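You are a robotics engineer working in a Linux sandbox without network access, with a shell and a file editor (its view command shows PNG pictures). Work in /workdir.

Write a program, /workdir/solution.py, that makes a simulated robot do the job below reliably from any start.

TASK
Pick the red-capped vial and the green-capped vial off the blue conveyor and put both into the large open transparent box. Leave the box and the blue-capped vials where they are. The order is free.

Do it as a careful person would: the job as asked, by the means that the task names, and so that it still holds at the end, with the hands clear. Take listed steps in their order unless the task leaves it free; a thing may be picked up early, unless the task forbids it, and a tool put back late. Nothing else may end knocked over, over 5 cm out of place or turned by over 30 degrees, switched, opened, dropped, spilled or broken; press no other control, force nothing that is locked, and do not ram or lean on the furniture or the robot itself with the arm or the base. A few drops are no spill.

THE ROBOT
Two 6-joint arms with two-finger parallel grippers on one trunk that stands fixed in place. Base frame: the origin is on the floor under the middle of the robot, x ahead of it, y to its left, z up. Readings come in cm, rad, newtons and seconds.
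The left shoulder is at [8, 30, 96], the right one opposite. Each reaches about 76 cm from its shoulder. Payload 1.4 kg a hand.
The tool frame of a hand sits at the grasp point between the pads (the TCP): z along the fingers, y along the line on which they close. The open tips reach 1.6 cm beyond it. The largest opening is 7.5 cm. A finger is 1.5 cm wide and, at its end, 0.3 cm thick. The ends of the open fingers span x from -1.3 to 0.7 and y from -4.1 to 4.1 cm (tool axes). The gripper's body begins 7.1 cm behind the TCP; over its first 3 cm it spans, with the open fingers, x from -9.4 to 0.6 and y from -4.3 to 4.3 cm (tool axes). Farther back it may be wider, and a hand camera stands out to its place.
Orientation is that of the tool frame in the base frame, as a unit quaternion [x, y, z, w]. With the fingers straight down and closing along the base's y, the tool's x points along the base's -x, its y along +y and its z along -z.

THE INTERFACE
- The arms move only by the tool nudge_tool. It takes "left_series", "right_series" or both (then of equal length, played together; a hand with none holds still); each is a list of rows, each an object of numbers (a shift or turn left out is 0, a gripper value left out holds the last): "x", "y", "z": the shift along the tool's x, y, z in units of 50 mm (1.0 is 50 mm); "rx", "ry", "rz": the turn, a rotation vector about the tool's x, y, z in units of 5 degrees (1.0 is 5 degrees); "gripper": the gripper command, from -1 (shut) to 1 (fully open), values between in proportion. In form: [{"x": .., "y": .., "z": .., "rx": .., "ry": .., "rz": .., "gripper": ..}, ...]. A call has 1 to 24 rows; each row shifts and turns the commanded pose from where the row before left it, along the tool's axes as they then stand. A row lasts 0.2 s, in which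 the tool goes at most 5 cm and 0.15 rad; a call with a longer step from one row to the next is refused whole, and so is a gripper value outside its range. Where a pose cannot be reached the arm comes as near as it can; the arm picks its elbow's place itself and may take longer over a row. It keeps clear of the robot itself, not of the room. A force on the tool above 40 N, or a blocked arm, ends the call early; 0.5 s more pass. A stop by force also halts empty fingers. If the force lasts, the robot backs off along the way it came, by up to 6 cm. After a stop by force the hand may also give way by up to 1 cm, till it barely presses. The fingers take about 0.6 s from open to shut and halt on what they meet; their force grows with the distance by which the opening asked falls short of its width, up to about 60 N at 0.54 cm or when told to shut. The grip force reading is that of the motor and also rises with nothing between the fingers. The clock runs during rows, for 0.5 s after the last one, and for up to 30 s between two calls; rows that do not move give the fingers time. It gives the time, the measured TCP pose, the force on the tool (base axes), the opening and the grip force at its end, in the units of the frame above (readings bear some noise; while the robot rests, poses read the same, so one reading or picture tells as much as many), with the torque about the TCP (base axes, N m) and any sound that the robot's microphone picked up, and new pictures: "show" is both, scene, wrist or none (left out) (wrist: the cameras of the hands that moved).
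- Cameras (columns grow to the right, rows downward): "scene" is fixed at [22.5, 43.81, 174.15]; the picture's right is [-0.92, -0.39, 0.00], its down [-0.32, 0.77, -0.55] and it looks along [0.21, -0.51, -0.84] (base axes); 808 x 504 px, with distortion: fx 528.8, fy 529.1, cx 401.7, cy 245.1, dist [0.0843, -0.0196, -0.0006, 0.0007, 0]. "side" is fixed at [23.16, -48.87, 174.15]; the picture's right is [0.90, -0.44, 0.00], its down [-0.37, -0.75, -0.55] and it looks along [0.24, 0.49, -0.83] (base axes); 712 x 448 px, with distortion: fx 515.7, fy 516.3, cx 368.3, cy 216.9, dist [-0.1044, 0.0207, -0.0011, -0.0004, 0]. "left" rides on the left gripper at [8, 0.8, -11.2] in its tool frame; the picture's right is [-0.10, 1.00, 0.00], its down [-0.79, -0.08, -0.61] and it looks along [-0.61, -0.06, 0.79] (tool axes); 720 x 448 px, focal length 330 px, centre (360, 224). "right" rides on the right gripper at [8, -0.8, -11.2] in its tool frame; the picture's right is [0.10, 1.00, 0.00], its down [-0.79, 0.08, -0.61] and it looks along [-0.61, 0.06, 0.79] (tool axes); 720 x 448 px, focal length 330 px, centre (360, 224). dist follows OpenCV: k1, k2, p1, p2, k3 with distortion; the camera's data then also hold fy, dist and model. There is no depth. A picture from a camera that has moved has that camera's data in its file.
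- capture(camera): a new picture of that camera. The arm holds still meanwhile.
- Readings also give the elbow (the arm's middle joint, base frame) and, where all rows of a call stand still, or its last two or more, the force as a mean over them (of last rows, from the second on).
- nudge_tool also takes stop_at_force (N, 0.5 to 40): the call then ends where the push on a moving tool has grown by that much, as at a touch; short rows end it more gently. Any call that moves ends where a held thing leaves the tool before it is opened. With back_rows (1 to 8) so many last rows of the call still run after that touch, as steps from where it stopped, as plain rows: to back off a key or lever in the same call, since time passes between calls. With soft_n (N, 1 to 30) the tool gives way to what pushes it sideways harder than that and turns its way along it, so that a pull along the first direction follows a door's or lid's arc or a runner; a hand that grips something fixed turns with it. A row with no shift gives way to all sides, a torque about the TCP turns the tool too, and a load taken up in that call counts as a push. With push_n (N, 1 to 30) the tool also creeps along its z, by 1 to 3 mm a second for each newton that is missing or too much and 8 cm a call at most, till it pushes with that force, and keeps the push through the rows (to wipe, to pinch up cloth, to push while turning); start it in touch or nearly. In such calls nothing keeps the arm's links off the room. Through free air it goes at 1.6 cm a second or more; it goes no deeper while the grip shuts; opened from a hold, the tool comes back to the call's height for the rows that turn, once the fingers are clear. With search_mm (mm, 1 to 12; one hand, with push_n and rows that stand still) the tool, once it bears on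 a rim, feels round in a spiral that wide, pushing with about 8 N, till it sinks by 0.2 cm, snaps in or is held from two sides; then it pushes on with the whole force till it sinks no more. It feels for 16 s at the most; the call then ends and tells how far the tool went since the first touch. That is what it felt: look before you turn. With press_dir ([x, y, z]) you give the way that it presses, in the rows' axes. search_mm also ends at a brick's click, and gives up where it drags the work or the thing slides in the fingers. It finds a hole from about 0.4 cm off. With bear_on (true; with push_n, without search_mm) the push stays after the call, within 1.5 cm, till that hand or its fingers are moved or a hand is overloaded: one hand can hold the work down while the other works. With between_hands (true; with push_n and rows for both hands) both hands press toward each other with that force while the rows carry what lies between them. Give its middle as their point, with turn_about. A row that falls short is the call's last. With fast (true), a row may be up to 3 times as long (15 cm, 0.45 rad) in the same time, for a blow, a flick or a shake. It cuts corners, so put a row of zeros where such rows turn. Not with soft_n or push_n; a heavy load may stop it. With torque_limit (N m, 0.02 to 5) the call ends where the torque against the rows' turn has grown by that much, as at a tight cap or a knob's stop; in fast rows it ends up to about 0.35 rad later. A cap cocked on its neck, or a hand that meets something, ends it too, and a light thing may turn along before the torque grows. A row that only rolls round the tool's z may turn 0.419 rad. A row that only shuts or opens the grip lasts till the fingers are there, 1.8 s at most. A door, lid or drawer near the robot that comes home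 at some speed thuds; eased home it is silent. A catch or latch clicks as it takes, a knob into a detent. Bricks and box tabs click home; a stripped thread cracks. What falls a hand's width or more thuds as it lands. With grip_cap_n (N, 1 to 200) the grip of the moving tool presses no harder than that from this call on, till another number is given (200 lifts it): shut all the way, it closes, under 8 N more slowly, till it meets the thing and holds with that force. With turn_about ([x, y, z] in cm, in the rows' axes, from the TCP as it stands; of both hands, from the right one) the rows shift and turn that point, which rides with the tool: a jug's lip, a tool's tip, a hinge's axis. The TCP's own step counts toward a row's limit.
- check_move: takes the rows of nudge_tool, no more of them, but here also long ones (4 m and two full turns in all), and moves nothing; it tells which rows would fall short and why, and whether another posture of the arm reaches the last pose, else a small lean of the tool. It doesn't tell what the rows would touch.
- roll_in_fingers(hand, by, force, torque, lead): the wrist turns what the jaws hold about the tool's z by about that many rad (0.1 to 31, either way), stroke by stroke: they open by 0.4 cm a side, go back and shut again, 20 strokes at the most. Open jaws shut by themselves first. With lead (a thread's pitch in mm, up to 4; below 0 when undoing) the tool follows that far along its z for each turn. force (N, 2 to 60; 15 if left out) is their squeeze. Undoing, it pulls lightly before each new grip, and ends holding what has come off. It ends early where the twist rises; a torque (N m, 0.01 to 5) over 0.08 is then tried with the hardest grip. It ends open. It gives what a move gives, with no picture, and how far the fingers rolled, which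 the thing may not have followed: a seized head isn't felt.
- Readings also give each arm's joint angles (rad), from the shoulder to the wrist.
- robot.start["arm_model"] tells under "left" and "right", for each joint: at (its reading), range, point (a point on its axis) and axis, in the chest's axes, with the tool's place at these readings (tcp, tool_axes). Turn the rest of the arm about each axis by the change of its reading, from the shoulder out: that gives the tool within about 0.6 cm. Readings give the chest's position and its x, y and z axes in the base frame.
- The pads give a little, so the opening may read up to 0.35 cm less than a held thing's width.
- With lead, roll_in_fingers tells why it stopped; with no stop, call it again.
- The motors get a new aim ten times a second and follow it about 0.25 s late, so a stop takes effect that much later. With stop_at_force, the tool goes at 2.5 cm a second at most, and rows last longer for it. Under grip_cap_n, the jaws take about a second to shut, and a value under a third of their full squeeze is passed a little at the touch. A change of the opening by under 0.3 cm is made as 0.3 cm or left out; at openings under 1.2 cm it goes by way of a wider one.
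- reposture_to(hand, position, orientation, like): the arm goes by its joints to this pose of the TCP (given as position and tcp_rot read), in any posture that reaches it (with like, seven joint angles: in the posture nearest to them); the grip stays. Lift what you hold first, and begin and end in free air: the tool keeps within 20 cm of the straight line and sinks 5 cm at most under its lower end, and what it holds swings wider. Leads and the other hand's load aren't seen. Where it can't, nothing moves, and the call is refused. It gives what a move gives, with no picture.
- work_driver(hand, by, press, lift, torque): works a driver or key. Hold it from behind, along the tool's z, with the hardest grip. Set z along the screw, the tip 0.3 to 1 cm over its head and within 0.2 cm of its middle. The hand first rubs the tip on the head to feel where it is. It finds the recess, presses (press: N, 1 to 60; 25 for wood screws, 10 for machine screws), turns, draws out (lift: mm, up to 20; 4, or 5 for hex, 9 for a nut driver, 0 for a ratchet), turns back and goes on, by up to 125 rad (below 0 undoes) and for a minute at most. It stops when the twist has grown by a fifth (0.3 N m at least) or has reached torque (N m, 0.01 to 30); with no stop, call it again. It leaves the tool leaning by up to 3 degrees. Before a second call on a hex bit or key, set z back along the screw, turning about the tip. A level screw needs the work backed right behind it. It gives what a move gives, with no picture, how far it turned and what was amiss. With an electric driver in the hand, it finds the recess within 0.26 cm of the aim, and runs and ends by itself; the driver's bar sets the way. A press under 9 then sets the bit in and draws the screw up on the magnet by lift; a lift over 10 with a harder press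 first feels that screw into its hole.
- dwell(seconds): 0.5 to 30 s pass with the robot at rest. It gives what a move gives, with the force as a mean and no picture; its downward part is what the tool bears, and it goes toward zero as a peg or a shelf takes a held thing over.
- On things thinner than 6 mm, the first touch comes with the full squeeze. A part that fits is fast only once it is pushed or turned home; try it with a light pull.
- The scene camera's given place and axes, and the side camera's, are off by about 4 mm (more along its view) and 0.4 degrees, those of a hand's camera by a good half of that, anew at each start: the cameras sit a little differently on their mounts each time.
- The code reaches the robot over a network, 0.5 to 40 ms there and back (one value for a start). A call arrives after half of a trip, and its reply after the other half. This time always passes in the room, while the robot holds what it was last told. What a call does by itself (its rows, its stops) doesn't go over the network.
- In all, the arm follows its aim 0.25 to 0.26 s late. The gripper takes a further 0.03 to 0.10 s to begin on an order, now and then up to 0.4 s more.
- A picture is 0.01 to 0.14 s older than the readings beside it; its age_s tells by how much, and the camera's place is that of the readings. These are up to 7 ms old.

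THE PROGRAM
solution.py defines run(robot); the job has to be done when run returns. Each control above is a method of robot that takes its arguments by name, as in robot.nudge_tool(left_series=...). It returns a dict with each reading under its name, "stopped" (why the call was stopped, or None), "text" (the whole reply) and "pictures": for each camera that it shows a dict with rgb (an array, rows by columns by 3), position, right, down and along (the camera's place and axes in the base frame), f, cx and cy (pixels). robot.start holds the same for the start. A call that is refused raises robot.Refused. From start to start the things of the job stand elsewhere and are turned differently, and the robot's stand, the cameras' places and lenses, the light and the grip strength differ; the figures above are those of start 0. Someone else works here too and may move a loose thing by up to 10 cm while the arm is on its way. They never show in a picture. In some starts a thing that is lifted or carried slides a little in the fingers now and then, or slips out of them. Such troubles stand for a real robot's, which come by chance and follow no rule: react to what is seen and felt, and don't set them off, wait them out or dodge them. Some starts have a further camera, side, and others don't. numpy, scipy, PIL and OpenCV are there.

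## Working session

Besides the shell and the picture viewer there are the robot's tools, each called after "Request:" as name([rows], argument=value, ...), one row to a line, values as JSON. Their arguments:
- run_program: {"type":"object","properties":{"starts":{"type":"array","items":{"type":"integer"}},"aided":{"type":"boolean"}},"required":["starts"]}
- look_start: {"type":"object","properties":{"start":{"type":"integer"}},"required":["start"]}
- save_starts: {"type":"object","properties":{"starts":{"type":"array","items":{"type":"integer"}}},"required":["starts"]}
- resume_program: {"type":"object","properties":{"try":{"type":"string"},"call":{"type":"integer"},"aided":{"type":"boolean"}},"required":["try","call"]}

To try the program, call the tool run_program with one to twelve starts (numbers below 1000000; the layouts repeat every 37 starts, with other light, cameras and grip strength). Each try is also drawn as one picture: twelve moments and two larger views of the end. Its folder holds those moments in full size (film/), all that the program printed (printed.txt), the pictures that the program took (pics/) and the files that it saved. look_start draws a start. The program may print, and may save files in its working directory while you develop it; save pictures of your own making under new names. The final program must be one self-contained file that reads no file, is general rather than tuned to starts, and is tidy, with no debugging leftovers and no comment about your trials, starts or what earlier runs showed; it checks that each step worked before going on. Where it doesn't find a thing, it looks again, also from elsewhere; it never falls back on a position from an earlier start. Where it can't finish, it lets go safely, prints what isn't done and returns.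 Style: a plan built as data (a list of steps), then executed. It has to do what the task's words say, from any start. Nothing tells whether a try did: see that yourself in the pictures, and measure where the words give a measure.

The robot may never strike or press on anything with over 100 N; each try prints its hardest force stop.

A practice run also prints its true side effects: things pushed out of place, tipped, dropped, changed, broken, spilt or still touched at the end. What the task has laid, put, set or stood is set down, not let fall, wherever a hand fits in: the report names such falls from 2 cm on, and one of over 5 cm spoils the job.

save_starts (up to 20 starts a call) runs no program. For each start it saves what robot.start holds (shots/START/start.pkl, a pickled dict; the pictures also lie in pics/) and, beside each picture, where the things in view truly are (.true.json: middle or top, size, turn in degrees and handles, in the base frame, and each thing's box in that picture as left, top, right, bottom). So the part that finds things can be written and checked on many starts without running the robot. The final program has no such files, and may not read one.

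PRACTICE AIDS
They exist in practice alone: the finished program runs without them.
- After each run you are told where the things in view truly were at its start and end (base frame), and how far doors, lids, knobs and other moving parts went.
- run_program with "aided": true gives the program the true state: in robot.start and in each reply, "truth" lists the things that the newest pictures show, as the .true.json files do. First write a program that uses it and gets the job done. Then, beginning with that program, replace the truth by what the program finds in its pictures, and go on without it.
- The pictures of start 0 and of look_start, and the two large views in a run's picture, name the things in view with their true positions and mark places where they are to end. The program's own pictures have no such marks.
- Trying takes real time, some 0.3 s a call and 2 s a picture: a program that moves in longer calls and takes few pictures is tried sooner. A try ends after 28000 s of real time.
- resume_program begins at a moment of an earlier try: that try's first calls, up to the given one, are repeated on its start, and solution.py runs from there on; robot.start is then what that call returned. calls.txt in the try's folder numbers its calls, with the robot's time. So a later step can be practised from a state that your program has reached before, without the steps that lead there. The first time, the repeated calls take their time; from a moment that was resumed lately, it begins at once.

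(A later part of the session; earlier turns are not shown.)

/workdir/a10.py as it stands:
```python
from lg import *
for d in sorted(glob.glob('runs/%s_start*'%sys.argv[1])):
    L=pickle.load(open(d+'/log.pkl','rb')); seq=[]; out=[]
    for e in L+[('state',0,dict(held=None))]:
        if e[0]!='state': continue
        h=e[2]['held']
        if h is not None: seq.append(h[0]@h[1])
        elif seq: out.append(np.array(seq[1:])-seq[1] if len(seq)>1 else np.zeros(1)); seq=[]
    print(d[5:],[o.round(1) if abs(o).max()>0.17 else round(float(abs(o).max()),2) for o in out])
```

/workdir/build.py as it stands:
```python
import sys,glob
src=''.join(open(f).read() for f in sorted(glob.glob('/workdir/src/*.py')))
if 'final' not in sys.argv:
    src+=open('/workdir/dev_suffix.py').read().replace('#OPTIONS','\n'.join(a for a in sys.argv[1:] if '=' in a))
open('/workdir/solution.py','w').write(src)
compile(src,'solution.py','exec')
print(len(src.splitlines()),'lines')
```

Request:
run_program(starts=[49,50,51,55,61,62,63,64,66,67])

```text
start 49: the program ran to its end; ended at 186 s after 125 calls; force stops 0; side effects: none; picture: runs/011_start49/film.png
truly, at the start (base frame, cm): red-capped vial middle [52.4, 10.1, 91.4], turned 58.0 degrees; transparent box top [56.2, -1.8, 89.8], turned 135.0 degrees; green-capped vial middle [65.1, -12.7, 91.2], turned 45.0 degrees; blue-capped vial middle [56.7, 18.8, 91.4], turned -10.0 degrees; blue-capped vial middle [60.8, 21.7, 91.4], turned -109.0 degrees; blue-capped vial middle [60.5, 17.1, 91.4], turned 130.0 degrees; blue-capped vial middle [63.6, 19.8, 91.4], turned -13.0 degrees; blue-capped vial middle [61.8, 13.8, 91.4], turned 64.0 degrees; blue-capped vial middle [66.3, 17.9, 91.4], turned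 179.0 degrees; flip-off cap middle [65.1, -12.7, 93.1], turned 45.0 degrees; blue-capped vial middle [64.7, 11.6, 91.4], turned -64.0 degrees; blue-capped vial middle [67.7, 14.8, 91.4], turned -147.0 degrees; transparent box middle [56.2, -1.8, 92.3], turned 135.0 degrees; blue-capped vial middle [63.8, 5.9, 91.4], turned -149.0 degrees; box of nitrile gloves middle [53.7, -60.8, 89.3], turned 45.0 degrees; blue-capped vial middle [68.1, 9.1, 91.4], turned 78.0 degrees
truly, at the end (base frame, cm): red-capped vial middle [52.3, 0.5, 91.8], turned 52.0 degrees; transparent box top [56.2, -1.8, 89.8], turned 135.0 degrees; green-capped vial middle [56.7, 1.2, 91.6], turned 56.0 degrees; blue-capped vial middle [56.7, 18.8, 91.4], turned -10.0 degrees; blue-capped vial middle [60.8, 21.7, 91.4], turned -109.0 degrees; blue-capped vial middle [60.5, 17.1, 91.4], turned 130.0 degrees; blue-capped vial middle [63.6, 19.8, 91.4], turned -13.0 degrees; blue-capped vial middle [61.8, 13.8, 91.4], turned 64.0 degrees; blue-capped vial middle [66.3, 17.9, 91.4], turned 179.0 degrees; blue-capped vial middle [64.7, 11.6, 91.4], turned -64.0 degrees; blue-capped vial middle [67.7, 14.8, 91.4], turned -147.0 degrees; flip-off cap middle [56.7, 1.2, 93.5], turned 56.0 degrees; transparent box middle [56.2, -1.8, 92.3], turned 135.0 degrees; blue-capped vial middle [63.8, 5.9, 91.4], turned -149.0 degrees; box of nitrile gloves middle [53.7, -60.8, 89.3], turned 45.0 degrees; blue-capped vial middle [68.1, 9.1, 91.4], turned 78.0 degrees
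Both vials are in the box.

start 50: the program ran to its end; ended at 189 s after 134 calls; force stops 0; side effects: none; picture: runs/011_start50/film.png
truly, at the start (base frame, cm): red-capped vial middle [46.6, 1.9, 91.4], turned -160.0 degrees; transparent box top [59.8, -5.3, 89.8], turned 135.0 degrees; green-capped vial middle [68.6, -16.3, 91.2], turned 45.0 degrees; blue-capped vial middle [60.2, 15.3, 91.4], turned -10.0 degrees; blue-capped vial middle [64.3, 18.1, 91.4], turned -109.0 degrees; blue-capped vial middle [64.0, 13.5, 91.4], turned 130.0 degrees; blue-capped vial middle [67.1, 16.2, 91.4], turned -13.0 degrees; transparent box middle [59.8, -5.3, 92.3], turned 135.0 degrees; flip-off cap middle [68.6, -16.3, 93.1], turned 45.0 degrees; blue-capped vial middle [65.3, 10.2, 91.4], turned 64.0 degrees; blue-capped vial middle [69.8, 14.4, 91.4], turned 179.0 degrees; blue-capped vial middle [68.2, 8.0, 91.4], turned -64.0 degrees; blue-capped vial middle [71.2, 11.3, 91.4], turned -147.0 degrees; box of nitrile gloves middle [57.3, -64.3, 89.3], turned 45.0 degrees; blue-capped vial middle [67.3, 2.3, 91.4], turned -149.0 degrees; blue-capped vial middle [71.6, 5.6, 91.4], turned 78.0 degrees
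truly, at the end (base frame, cm): red-capped vial middle [63.1, -7.1, 91.8], turned -174.0 degrees; transparent box top [59.8, -5.3, 89.8], turned 135.0 degrees; green-capped vial middle [60.5, -2.8, 91.6], turned 55.0 degrees; blue-capped vial middle [60.2, 15.3, 91.4], turned -10.0 degrees; blue-capped vial middle [64.3, 18.1, 91.4], turned -109.0 degrees; blue-capped vial middle [64.0, 13.5, 91.4], turned 130.0 degrees; blue-capped vial middle [67.1, 16.2, 91.4], turned -13.0 degrees; blue-capped vial middle [65.3, 10.2, 91.4], turned 64.0 degrees; transparent box middle [59.8, -5.3, 92.3], turned 135.0 degrees; blue-capped vial middle [69.8, 14.4, 91.4], turned 179.0 degrees; flip-off cap middle [60.5, -2.8, 93.5], turned 55.0 degrees; blue-capped vial middle [68.2, 8.0, 91.4], turned -64.0 degrees; blue-capped vial middle [71.2, 11.3, 91.4], turned -147.0 degrees; blue-capped vial middle [67.3, 2.3, 91.4], turned -149.0 degrees; box of nitrile gloves middle [57.3, -64.3, 89.3], turned 45.0 degrees; blue-capped vial middle [71.6, 5.6, 91.4], turned 78.0 degrees
Both vials are in the box.

start 51: the program ran to its end; ended at 184 s after 132 calls; force stops 0; side effects: none; picture: runs/011_start51/film.png
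truly, at the start (base frame, cm): red-capped vial middle [46.1, 0.1, 91.4], turned 42.0 degrees; transparent box top [59.8, -5.3, 89.8], turned 135.0 degrees; green-capped vial middle [68.6, -16.3, 91.2], turned 45.0 degrees; blue-capped vial middle [60.2, 15.3, 91.4], turned -10.0 degrees; blue-capped vial middle [64.3, 18.1, 91.4], turned -109.0 degrees; blue-capped vial middle [64.0, 13.5, 91.4], turned 130.0 degrees; blue-capped vial middle [67.1, 16.2, 91.4], turned -13.0 degrees; transparent box middle [59.8, -5.3, 92.3], turned 135.0 degrees; flip-off cap middle [68.6, -16.3, 93.1], turned 45.0 degrees; blue-capped vial middle [65.3, 10.2, 91.4], turned 64.0 degrees; blue-capped vial middle [69.8, 14.4, 91.4], turned 179.0 degrees; blue-capped vial middle [68.2, 8.0, 91.4], turned -64.0 degrees; blue-capped vial middle [71.2, 11.3, 91.4], turned -147.0 degrees; box of nitrile gloves middle [57.3, -64.3, 89.3], turned 45.0 degrees; blue-capped vial middle [67.3, 2.3, 91.4], turned -149.0 degrees; blue-capped vial middle [71.6, 5.6, 91.4], turned 78.0 degrees
truly, at the end (base frame, cm): red-capped vial middle [59.1, -3.0, 91.8], turned 43.0 degrees; transparent box top [59.8, -5.3, 89.8], turned 135.0 degrees; green-capped vial middle [63.3, -5.8, 91.6], turned 47.0 degrees; blue-capped vial middle [60.2, 15.3, 91.4], turned -10.0 degrees; blue-capped vial middle [64.3, 18.1, 91.4], turned -109.0 degrees; blue-capped vial middle [64.0, 13.5, 91.4], turned 130.0 degrees; blue-capped vial middle [67.1, 16.2, 91.4], turned -13.0 degrees; blue-capped vial middle [65.3, 10.2, 91.4], turned 64.0 degrees; transparent box middle [59.8, -5.3, 92.3], turned 135.0 degrees; blue-capped vial middle [69.8, 14.4, 91.4], turned 179.0 degrees; flip-off cap middle [63.3,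 -5.8, 93.5], turned 47.0 degrees; blue-capped vial middle [68.2, 8.0, 91.4], turned -64.0 degrees; blue-capped vial middle [71.2, 11.3, 91.4], turned -147.0 degrees; blue-capped vial middle [67.3, 2.3, 91.4], turned -149.0 degrees; box of nitrile gloves middle [57.3, -64.3, 89.3], turned 45.0 degrees; blue-capped vial middle [71.6, 5.6, 91.4], turned 78.0 degrees
Both vials are in the box.

start 55: the program ran to its end; ended at 205 s after 144 calls; force stops 0; side effects: none; picture: runs/011_start55/film.png
truly, at the start (base frame, cm): red-capped vial middle [52.5, 10.0, 91.4], turned 31.0 degrees; transparent box top [61.9, 2.3, 89.8], turned -46.0 degrees; green-capped vial middle [68.6, -9.2, 91.2], turned 45.0 degrees; blue-capped vial middle [60.2, 22.3, 91.4], turned -10.0 degrees; blue-capped vial middle [64.3, 25.2, 91.4], turned -109.0 degrees; blue-capped vial middle [64.0, 20.6, 91.4], turned 130.0 degrees; blue-capped vial middle [67.1, 23.3, 91.4], turned -13.0 degrees; blue-capped vial middle [65.3, 17.3, 91.4], turned 64.0 degrees; blue-capped vial middle [69.8, 21.5, 91.4], turned 179.0 degrees; blue-capped vial middle [68.2, 15.1, 91.4], turned -64.0 degrees; box of nitrile gloves middle [57.3, -57.3, 89.3], turned 45.0 degrees; blue-capped vial middle [71.2, 18.4, 91.4], turned -147.0 degrees; blue-capped vial middle [67.3, 9.4, 91.4], turned -149.0 degrees; transparent box middle [61.9, 2.3, 92.3], turned -46.0 degrees; flip-off cap middle [68.6, -9.2, 93.1], turned 45.0 degrees; blue-capped vial middle [71.6, 12.6, 91.4], turned 78.0 degrees
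truly, at the end (base frame, cm): red-capped vial middle [59.7, 1.1, 91.8], turned -9.0 degrees; transparent box top [62.0, 2.2, 89.8], turned -46.0 degrees; green-capped vial middle [62.2, 4.6, 91.6], turned 42.0 degrees; blue-capped vial middle [60.2, 22.3, 91.4], turned -10.0 degrees; blue-capped vial middle [64.3, 25.2, 91.4], turned -109.0 degrees; blue-capped vial middle [64.0, 20.6, 91.4], turned 130.0 degrees; blue-capped vial middle [67.1, 23.3, 91.4], turned -13.0 degrees; blue-capped vial middle [65.3, 17.3, 91.4], turned 64.0 degrees; blue-capped vial middle [69.8, 21.5, 91.4], turned 179.0 degrees; blue-capped vial middle [68.2, 15.1, 91.4], turned -64.0 degrees; flip-off cap middle [62.2, 4.6, 93.5], turned 42.0 degrees; blue-capped vial middle [71.2, 18.4, 91.4], turned -147.0 degrees; box of nitrile gloves middle [57.3, -57.3, 89.3], turned 45.0 degrees; blue-capped vial middle [67.3, 9.4, 91.4], turned -149.0 degrees; transparent box middle [62.0, 2.2, 92.3], turned -46.0 degrees; blue-capped vial middle [71.6, 12.6, 91.4], turned 78.0 degrees
Both vials are in the box.

start 61: the program ran to its end; ended at 185 s after 125 calls; force stops 0; side effects: none; picture: runs/011_start61/film.png
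truly, at the start (base frame, cm): red-capped vial middle [46.7, 8.0, 91.4], turned 92.0 degrees; transparent box top [54.3, -0.7, 89.8], turned -41.0 degrees; green-capped vial middle [65.1, -12.7, 91.2], turned 45.0 degrees; blue-capped vial middle [56.7, 18.8, 91.4], turned -10.0 degrees; blue-capped vial middle [60.8, 21.7, 91.4], turned -109.0 degrees; blue-capped vial middle [60.5, 17.1, 91.4], turned 130.0 degrees; blue-capped vial middle [63.6, 19.8, 91.4], turned -13.0 degrees; blue-capped vial middle [61.8, 13.8, 91.4], turned 64.0 degrees; blue-capped vial middle [66.3, 17.9, 91.4], turned 179.0 degrees; blue-capped vial middle [64.7, 11.6, 91.4], turned -64.0 degrees; flip-off cap middle [65.1, -12.7, 93.1], turned 45.0 degrees; blue-capped vial middle [67.7, 14.8, 91.4], turned -147.0 degrees; transparent box middle [54.3, -0.7, 92.3], turned -41.0 degrees; box of nitrile gloves middle [53.7, -60.8, 89.3], turned 45.0 degrees; blue-capped vial middle [63.8, 5.9, 91.4], turned -149.0 degrees; blue-capped vial middle [68.1, 9.1, 91.4], turned 78.0 degrees
truly, at the end (base frame, cm): red-capped vial middle [53.1, 0.7, 91.8], turned 88.0 degrees; transparent box top [54.3, -0.7, 89.8], turned -41.0 degrees; green-capped vial middle [57.5, -0.6, 91.6], turned 68.0 degrees; blue-capped vial middle [56.7, 18.8, 91.4], turned -10.0 degrees; blue-capped vial middle [60.8, 21.7, 91.4], turned -109.0 degrees; blue-capped vial middle [60.5, 17.1, 91.4], turned 130.0 degrees; blue-capped vial middle [63.6, 19.8, 91.4], turned -13.0 degrees; blue-capped vial middle [61.8, 13.8, 91.4], turned 64.0 degrees; blue-capped vial middle [66.3, 17.9, 91.4], turned 179.0 degrees; blue-capped vial middle [64.7, 11.6, 91.4], turned -64.0 degrees; blue-capped vial middle [67.7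, 14.8, 91.4], turned -147.0 degrees; transparent box middle [54.3, -0.7, 92.3], turned -41.0 degrees; flip-off cap middle [57.5, -0.6, 93.5], turned 68.0 degrees; blue-capped vial middle [63.8, 5.9, 91.4], turned -149.0 degrees; box of nitrile gloves middle [53.7, -60.8, 89.3], turned 45.0 degrees; blue-capped vial middle [68.1, 9.1, 91.4], turned 78.0 degrees
Both vials are in the box.

start 62: the program ran to its end; ended at 196 s after 136 calls; force stops 0; side effects: none; picture: runs/011_start62/film.png
truly, at the start (base frame, cm): red-capped vial middle [50.4, 0.5, 91.4], turned 67.0 degrees; transparent box top [59.8, -5.3, 89.8], turned 135.0 degrees; green-capped vial middle [68.6, -16.3, 91.2], turned 45.0 degrees; blue-capped vial middle [60.2, 15.3, 91.4], turned -10.0 degrees; blue-capped vial middle [64.3, 18.1, 91.4], turned -109.0 degrees; blue-capped vial middle [64.0, 13.5, 91.4], turned 130.0 degrees; blue-capped vial middle [67.1, 16.2, 91.4], turned -13.0 degrees; transparent box middle [59.8, -5.3, 92.3], turned 135.0 degrees; blue-capped vial middle [65.3, 10.2, 91.4], turned 64.0 degrees; flip-off cap middle [68.6, -16.3, 93.1], turned 45.0 degrees; blue-capped vial middle [69.8, 14.4, 91.4], turned 179.0 degrees; blue-capped vial middle [68.2, 8.0, 91.4], turned -64.0 degrees; blue-capped vial middle [71.2, 11.3, 91.4], turned -147.0 degrees; box of nitrile gloves middle [57.3, -64.3, 89.3], turned 45.0 degrees; blue-capped vial middle [67.3, 2.3, 91.4], turned -149.0 degrees; blue-capped vial middle [71.6, 5.6, 91.4], turned 78.0 degrees
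truly, at the end (base frame, cm): red-capped vial middle [59.9, -3.6, 91.8], turned 76.0 degrees; transparent box top [59.8, -5.3, 89.8], turned 135.0 degrees; green-capped vial middle [63.4, -5.5, 91.6], turned 70.0 degrees; blue-capped vial middle [60.2, 15.3, 91.4], turned -10.0 degrees; blue-capped vial middle [64.3, 18.1, 91.4], turned -109.0 degrees; blue-capped vial middle [64.0, 13.5, 91.4], turned 130.0 degrees; blue-capped vial middle [67.1, 16.2, 91.4], turned -13.0 degrees; transparent box middle [59.8, -5.3, 92.3], turned 135.0 degrees; blue-capped vial middle [65.3, 10.2, 91.4], turned 64.0 degrees; flip-off cap middle [63.4, -5.5, 93.5], turned 70.0 degrees; blue-capped vial middle [69.8, 14.4, 91.4], turned 179.0 degrees; blue-capped vial middle [68.2, 8.0, 91.4], turned -64.0 degrees; blue-capped vial middle [71.2, 11.3, 91.4], turned -147.0 degrees; box of nitrile gloves middle [57.3, -64.3, 89.3], turned 45.0 degrees; blue-capped vial middle [67.3, 2.3, 91.4], turned -149.0 degrees; blue-capped vial middle [71.6, 5.6, 91.4], turned 78.0 degrees
Both vials are in the box.

start 63: the program ran to its end; ended at 188 s after 131 calls; force stops 0; side effects: none; picture: runs/011_start63/film.png
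truly, at the start (base frame, cm): red-capped vial middle [53.2, 8.1, 91.4], turned 175.0 degrees; transparent box top [59.0, -3.1, 89.8], turned -34.0 degrees; green-capped vial middle [68.6, -16.3, 91.2], turned 45.0 degrees; blue-capped vial middle [60.2, 15.3, 91.4], turned -10.0 degrees; blue-capped vial middle [64.3, 18.1, 91.4], turned -109.0 degrees; blue-capped vial middle [64.0, 13.5, 91.4], turned 130.0 degrees; blue-capped vial middle [67.1, 16.2, 91.4], turned -13.0 degrees; blue-capped vial middle [65.3, 10.2, 91.4], turned 64.0 degrees; flip-off cap middle [68.6, -16.3, 93.1], turned 45.0 degrees; transparent box middle [59.0, -3.1, 92.3], turned -34.0 degrees; blue-capped vial middle [69.8, 14.4, 91.4], turned 179.0 degrees; blue-capped vial middle [68.2, 8.0, 91.4], turned -64.0 degrees; blue-capped vial middle [71.2, 11.3, 91.4], turned -147.0 degrees; box of nitrile gloves middle [57.3, -64.3, 89.3], turned 45.0 degrees; blue-capped vial middle [67.3, 2.3, 91.4], turned -149.0 degrees; blue-capped vial middle [71.6, 5.6, 91.4], turned 78.0 degrees
truly, at the end (base frame, cm): red-capped vial middle [55.7, -0.9, 91.8], turned -177.0 degrees; transparent box top [59.0, -3.1, 89.8], turned -34.0 degrees; green-capped vial middle [61.5, -2.3, 91.6], turned 65.0 degrees; blue-capped vial middle [60.2, 15.3, 91.4], turned -10.0 degrees; blue-capped vial middle [64.3, 18.1, 91.4], turned -109.0 degrees; blue-capped vial middle [64.0, 13.5, 91.4], turned 130.0 degrees; blue-capped vial middle [67.1, 16.2, 91.4], turned -13.0 degrees; blue-capped vial middle [65.3, 10.2, 91.4], turned 64.0 degrees; blue-capped vial middle [69.8, 14.4, 91.4], turned 179.0 degrees; blue-capped vial middle [68.2, 8.0, 91.4], turned -64.0 degrees; transparent box middle [59.0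, -3.1, 92.3], turned -34.0 degrees; blue-capped vial middle [71.2, 11.3, 91.4], turned -147.0 degrees; flip-off cap middle [61.5, -2.3, 93.5], turned 65.0 degrees; blue-capped vial middle [67.3, 2.3, 91.4], turned -149.0 degrees; box of nitrile gloves middle [57.3, -64.3, 89.3], turned 45.0 degrees; blue-capped vial middle [71.6, 5.6, 91.4], turned 78.0 degrees
Both vials are in the box.

start 64: the program ran to its end; ended at 186 s after 125 calls; force stops 0; side effects: none; picture: runs/011_start64/film.png
truly, at the start (base frame, cm): red-capped vial middle [53.7, 9.5, 91.4], turned -82.0 degrees; transparent box top [49.6, -2.2, 89.8], turned -48.0 degrees; green-capped vial middle [61.5, -16.3, 91.2], turned 45.0 degrees; blue-capped vial middle [53.1, 15.3, 91.4], turned -10.0 degrees; blue-capped vial middle [57.3, 18.1, 91.4], turned -109.0 degrees; blue-capped vial middle [56.9, 13.5, 91.4], turned 130.0 degrees; blue-capped vial middle [60.1, 16.2, 91.4], turned -13.0 degrees; flip-off cap middle [61.5, -16.3, 93.1], turned 45.0 degrees; blue-capped vial middle [58.2, 10.2, 91.4], turned 64.0 degrees; blue-capped vial middle [62.8, 14.4, 91.4], turned 179.0 degrees; transparent box middle [49.6, -2.2, 92.3], turned -48.0 degrees; blue-capped vial middle [61.2, 8.0, 91.4], turned -64.0 degrees; blue-capped vial middle [64.1, 11.3, 91.4], turned -147.0 degrees; blue-capped vial middle [60.3, 2.3, 91.4], turned -149.0 degrees; blue-capped vial middle [66.8, 8.1, 91.4], turned -127.0 degrees; blue-capped vial middle [64.5, 5.6, 91.4], turned 78.0 degrees
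truly, at the end (base frame, cm): red-capped vial middle [47.9, -0.3, 91.8], turned -89.0 degrees; transparent box top [49.6, -2.2, 89.8], turned -48.0 degrees; green-capped vial middle [52.2, -2.0, 91.6], turned 64.0 degrees; blue-capped vial middle [53.1, 15.3, 91.4], turned -10.0 degrees; blue-capped vial middle [57.3, 18.1, 91.4], turned -109.0 degrees; blue-capped vial middle [56.9, 13.5, 91.4], turned 130.0 degrees; blue-capped vial middle [60.1, 16.2, 91.4], turned -13.0 degrees; blue-capped vial middle [58.2, 10.2, 91.4], turned 64.0 degrees; blue-capped vial middle [62.8, 14.4, 91.4], turned 179.0 degrees; blue-capped vial middle [61.2, 8.0, 91.4], turned -64.0 degrees; transparent box middle [49.6, -2.2, 92.3], turned -48.0 degrees; blue-capped vial middle [64.1, 11.3, 91.4], turned -147.0 degrees; flip-off cap middle [52.2, -2.0, 93.5], turned 64.0 degrees; blue-capped vial middle [60.3, 2.3, 91.4], turned -149.0 degrees; box of nitrile gloves middle [50.2, -64.3, 89.3], turned 45.0 degrees; blue-capped vial middle [64.5, 5.6, 91.4], turned 78.0 degrees
Both vials are in the box.

start 66: the program ran to its end; ended at 180 s after 126 calls; force stops 0; side effects: none; picture: runs/011_start66/film.png
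truly, at the start (base frame, cm): red-capped vial middle [55.2, 7.3, 91.4], turned -116.0 degrees; transparent box top [59.8, -5.3, 89.8], turned 135.0 degrees; green-capped vial middle [68.6, -16.3, 91.2], turned 45.0 degrees; blue-capped vial middle [60.2, 15.3, 91.4], turned -10.0 degrees; blue-capped vial middle [64.3, 18.1, 91.4], turned -109.0 degrees; blue-capped vial middle [64.0, 13.5, 91.4], turned 130.0 degrees; blue-capped vial middle [67.1, 16.2, 91.4], turned -13.0 degrees; transparent box middle [59.8, -5.3, 92.3], turned 135.0 degrees; flip-off cap middle [68.6, -16.3, 93.1], turned 45.0 degrees; blue-capped vial middle [65.3, 10.2, 91.4], turned 64.0 degrees; blue-capped vial middle [69.8, 14.4, 91.4], turned 179.0 degrees; blue-capped vial middle [68.2, 8.0, 91.4], turned -64.0 degrees; blue-capped vial middle [71.2, 11.3, 91.4], turned -147.0 degrees; box of nitrile gloves middle [57.3, -64.3, 89.3], turned 45.0 degrees; blue-capped vial middle [67.3, 2.3, 91.4], turned -149.0 degrees; blue-capped vial middle [71.6, 5.6, 91.4], turned 78.0 degrees
truly, at the end (base frame, cm): red-capped vial middle [62.1, -7.8, 91.8], turned -107.0 degrees; transparent box top [59.8, -5.3, 89.8], turned 135.0 degrees; green-capped vial middle [61.5, -4.0, 91.6], turned 39.0 degrees; blue-capped vial middle [60.2, 15.3, 91.4], turned -10.0 degrees; blue-capped vial middle [64.3, 18.1, 91.4], turned -109.0 degrees; blue-capped vial middle [64.0, 13.5, 91.4], turned 130.0 degrees; blue-capped vial middle [67.1, 16.2, 91.4], turned -13.0 degrees; blue-capped vial middle [65.3, 10.2, 91.4], turned 64.0 degrees; transparent box middle [59.8, -5.3, 92.3], turned 135.0 degrees; blue-capped vial middle [69.8, 14.4, 91.4], turned 179.0 degrees; flip-off cap middle [61.5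, -4.0, 93.5], turned 39.0 degrees; blue-capped vial middle [68.2, 8.0, 91.4], turned -64.0 degrees; blue-capped vial middle [71.2, 11.3, 91.4], turned -147.0 degrees; blue-capped vial middle [67.3, 2.3, 91.4], turned -149.0 degrees; blue-capped vial middle [71.6, 5.6, 91.4], turned 78.0 degrees; blue-capped vial middle [73.9, 8.1, 91.4], turned -127.0 degrees
Both vials are in the box.

start 67: the program ran to its end; ended at 185 s after 129 calls; force stops 0; side effects: none; picture: runs/011_start67/film.png
truly, at the start (base frame, cm): red-capped vial middle [60.1, 5.5, 91.4], turned -168.0 degrees; transparent box top [63.3, -8.8, 89.8], turned 135.0 degrees; green-capped vial middle [72.1, -19.8, 91.2], turned 45.0 degrees; blue-capped vial middle [63.7, 11.7, 91.4], turned -10.0 degrees; transparent box middle [63.3, -8.8, 92.3], turned 135.0 degrees; blue-capped vial middle [67.9, 14.6, 91.4], turned -109.0 degrees; flip-off cap middle [72.1, -19.8, 93.1], turned 45.0 degrees; blue-capped vial middle [67.5, 10.0, 91.4], turned 130.0 degrees; blue-capped vial middle [70.7, 12.7, 91.4], turned -13.0 degrees; blue-capped vial middle [68.8, 6.7, 91.4], turned 64.0 degrees; blue-capped vial middle [73.4, 10.8, 91.4], turned 179.0 degrees; blue-capped vial middle [71.8, 4.5, 91.4], turned -64.0 degrees; blue-capped vial middle [74.8, 7.8, 91.4], turned -147.0 degrees; blue-capped vial middle [70.9, -1.2, 91.4], turned -149.0 degrees; box of nitrile gloves middle [60.8, -67.9, 89.3], turned 45.0 degrees; blue-capped vial middle [73.9, -3.1, 91.4], turned -36.0 degrees
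truly, at the end (base frame, cm): red-capped vial middle [63.8, -6.0, 91.8], turned -162.0 degrees; transparent box top [63.3, -8.8, 89.8], turned 135.0 degrees; green-capped vial middle [67.2, -9.3, 91.6], turned 73.0 degrees; blue-capped vial middle [63.7, 11.7, 91.4], turned -10.0 degrees; blue-capped vial middle [67.9, 14.6, 91.4], turned -109.0 degrees; transparent box middle [63.3, -8.8, 92.3], turned 135.0 degrees; blue-capped vial middle [67.5, 10.0, 91.4], turned 130.0 degrees; flip-off cap middle [67.2, -9.3, 93.5], turned 73.0 degrees; blue-capped vial middle [70.7, 12.7, 91.4], turned -13.0 degrees; blue-capped vial middle [68.8, 6.7, 91.4], turned 64.0 degrees; blue-capped vial middle [73.4, 10.8, 91.4], turned 179.0 degrees; blue-capped vial middle [71.8, 4.5, 91.4], turned -64.0 degrees; blue-capped vial middle [74.8, 7.8, 91.4], turned -147.0 degrees; blue-capped vial middle [70.9, -1.2, 91.4], turned -149.0 degrees; blue-capped vial middle [73.9, -3.1, 91.4], turned -36.0 degrees
Both vials are in the box.
```

```bash
cd /workdir; python a10.py 011 2>&1 | tail -24; grep -c LEFT runs/011_*/trace.txt; grep -h "^   hold" runs/011_start55/trace.txt | cut -c1-120
```

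```text
011_start49 [0.02, array([ 0. ,  0. ,  0. , -0.2, -0.2, -0.2])]
011_start50 [0.04, 0.03]
011_start51 [0.04, 0.16]
011_start55 [0.09, 0.04]
011_start61 [0.02, 0.02]
011_start62 [0.02, 0.03]
011_start63 [0.04, 0.01]
011_start64 [0.03, array([ 0. , -0. , -0. , -0.3, -0.4, -0.4])]
011_start66 [0.06, 0.03]
011_start67 [0.05, 0.06]
runs/011_start49/trace.txt:0
runs/011_start50/trace.txt:0
runs/011_start51/trace.txt:0
runs/011_start55/trace.txt:1
runs/011_start61/trace.txt:0
runs/011_start62/trace.txt:0
runs/011_start63/trace.txt:0
runs/011_start64/trace.txt:0
runs/011_start66/trace.txt:0
runs/011_start67/trace.txt:0
   hold [-0.7   0.    0.02] [-0.78 -0.   -0.62] foot [68.13 -9.68 90.58] None None gf 13.2
   hold [-0.65  0.    0.06] [-0.78 -0.   -0.62] foot [68.67 -9.34 97.2 ] None None gf 12.7
   hold [-0.64  0.    0.07] [-0.78 -0.   -0.62] foot [62.27  4.27 96.64] None None gf 12.9
   hold [-0.67  0.    0.05] [-0.78 -0.   -0.62] foot [62.14  4.4  94.98] None None gf 12.8
   hold [-0.69  0.    0.03] [-0.78 -0.   -0.62] foot [61.99  4.56 92.84] None None gf 12.9
   hold [-0.67  0.    0.04] [-0.78 -0.   -0.62] foot [62.07  4.48 90.52] None None gf 13.2
   hold [-0.64 -0.   -0.11] [-0.75 -0.   -0.67] foot [51.89  9.93 90.52] None None gf 14.4
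   hold [-0.61  0.   -0.08] [-0.75 -0.   -0.67] foot [52.08  9.81 96.91] None None gf 14.2
   hold [-0.64  0.   -0.11] [-0.75 -0.   -0.67] foot [59.37  1.38 96.94] None None gf 14.5
   hold [-0.63  0.   -0.09] [-0.75 -0.   -0.67] foot [59.26  1.51 95.22] None None gf 14.2
   hold [-0.63  0.   -0.09] [-0.75 -0.   -0.67] foot [59.44  1.77 93.24] None None gf 13.6
   hold [-0.64  0.   -0.1 ] [-0.75 -0.   -0.67] foot [59.35  1.47 91.64] None None gf 14.3
```

View /workdir/runs/011_start55/film.png

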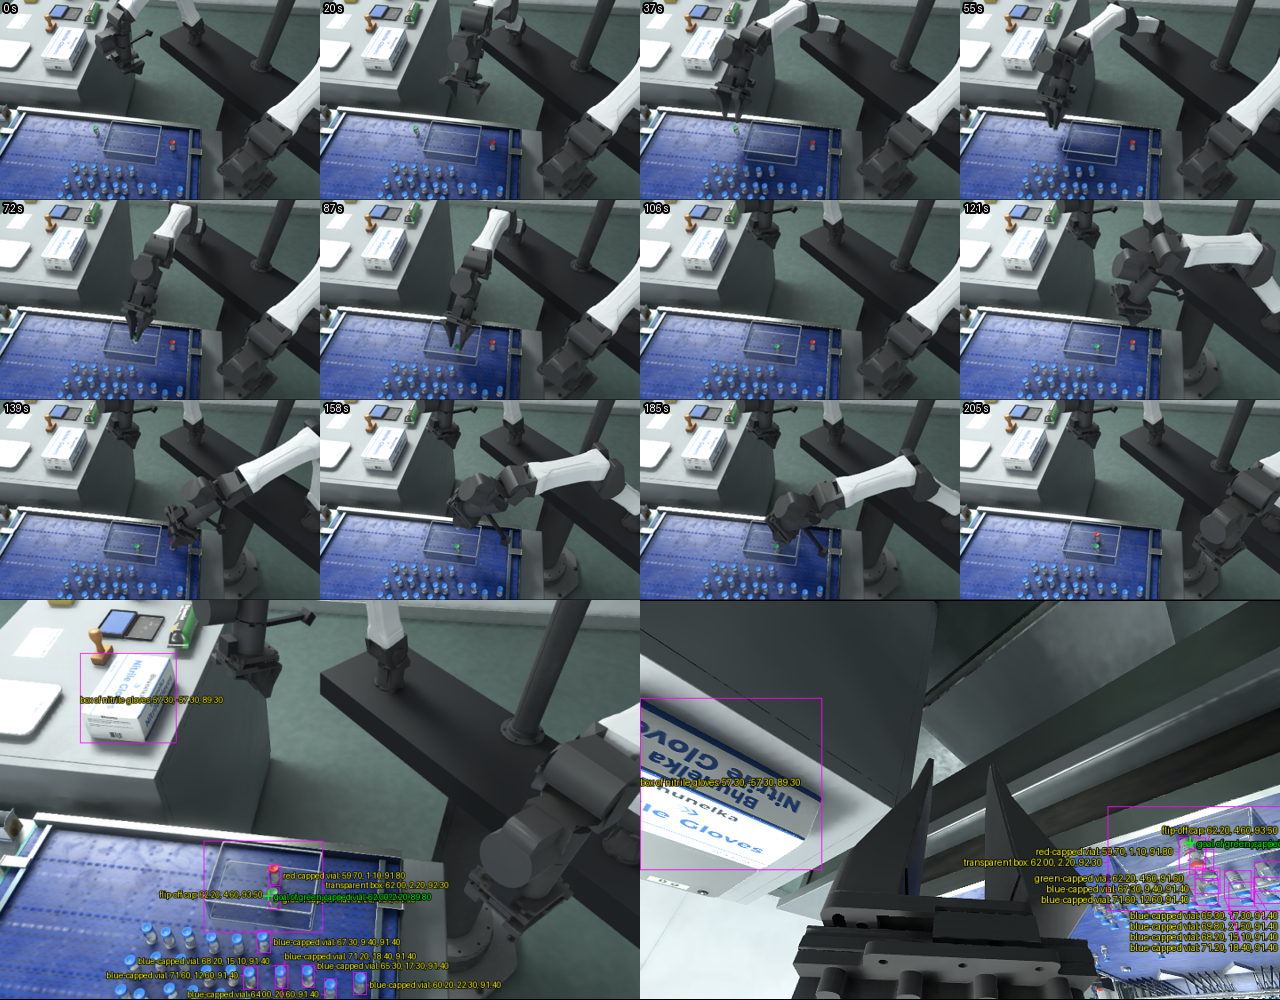

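```bash
cd /workdir && python build.py "FAULT='drop'"
```

```text
1327 lines
```

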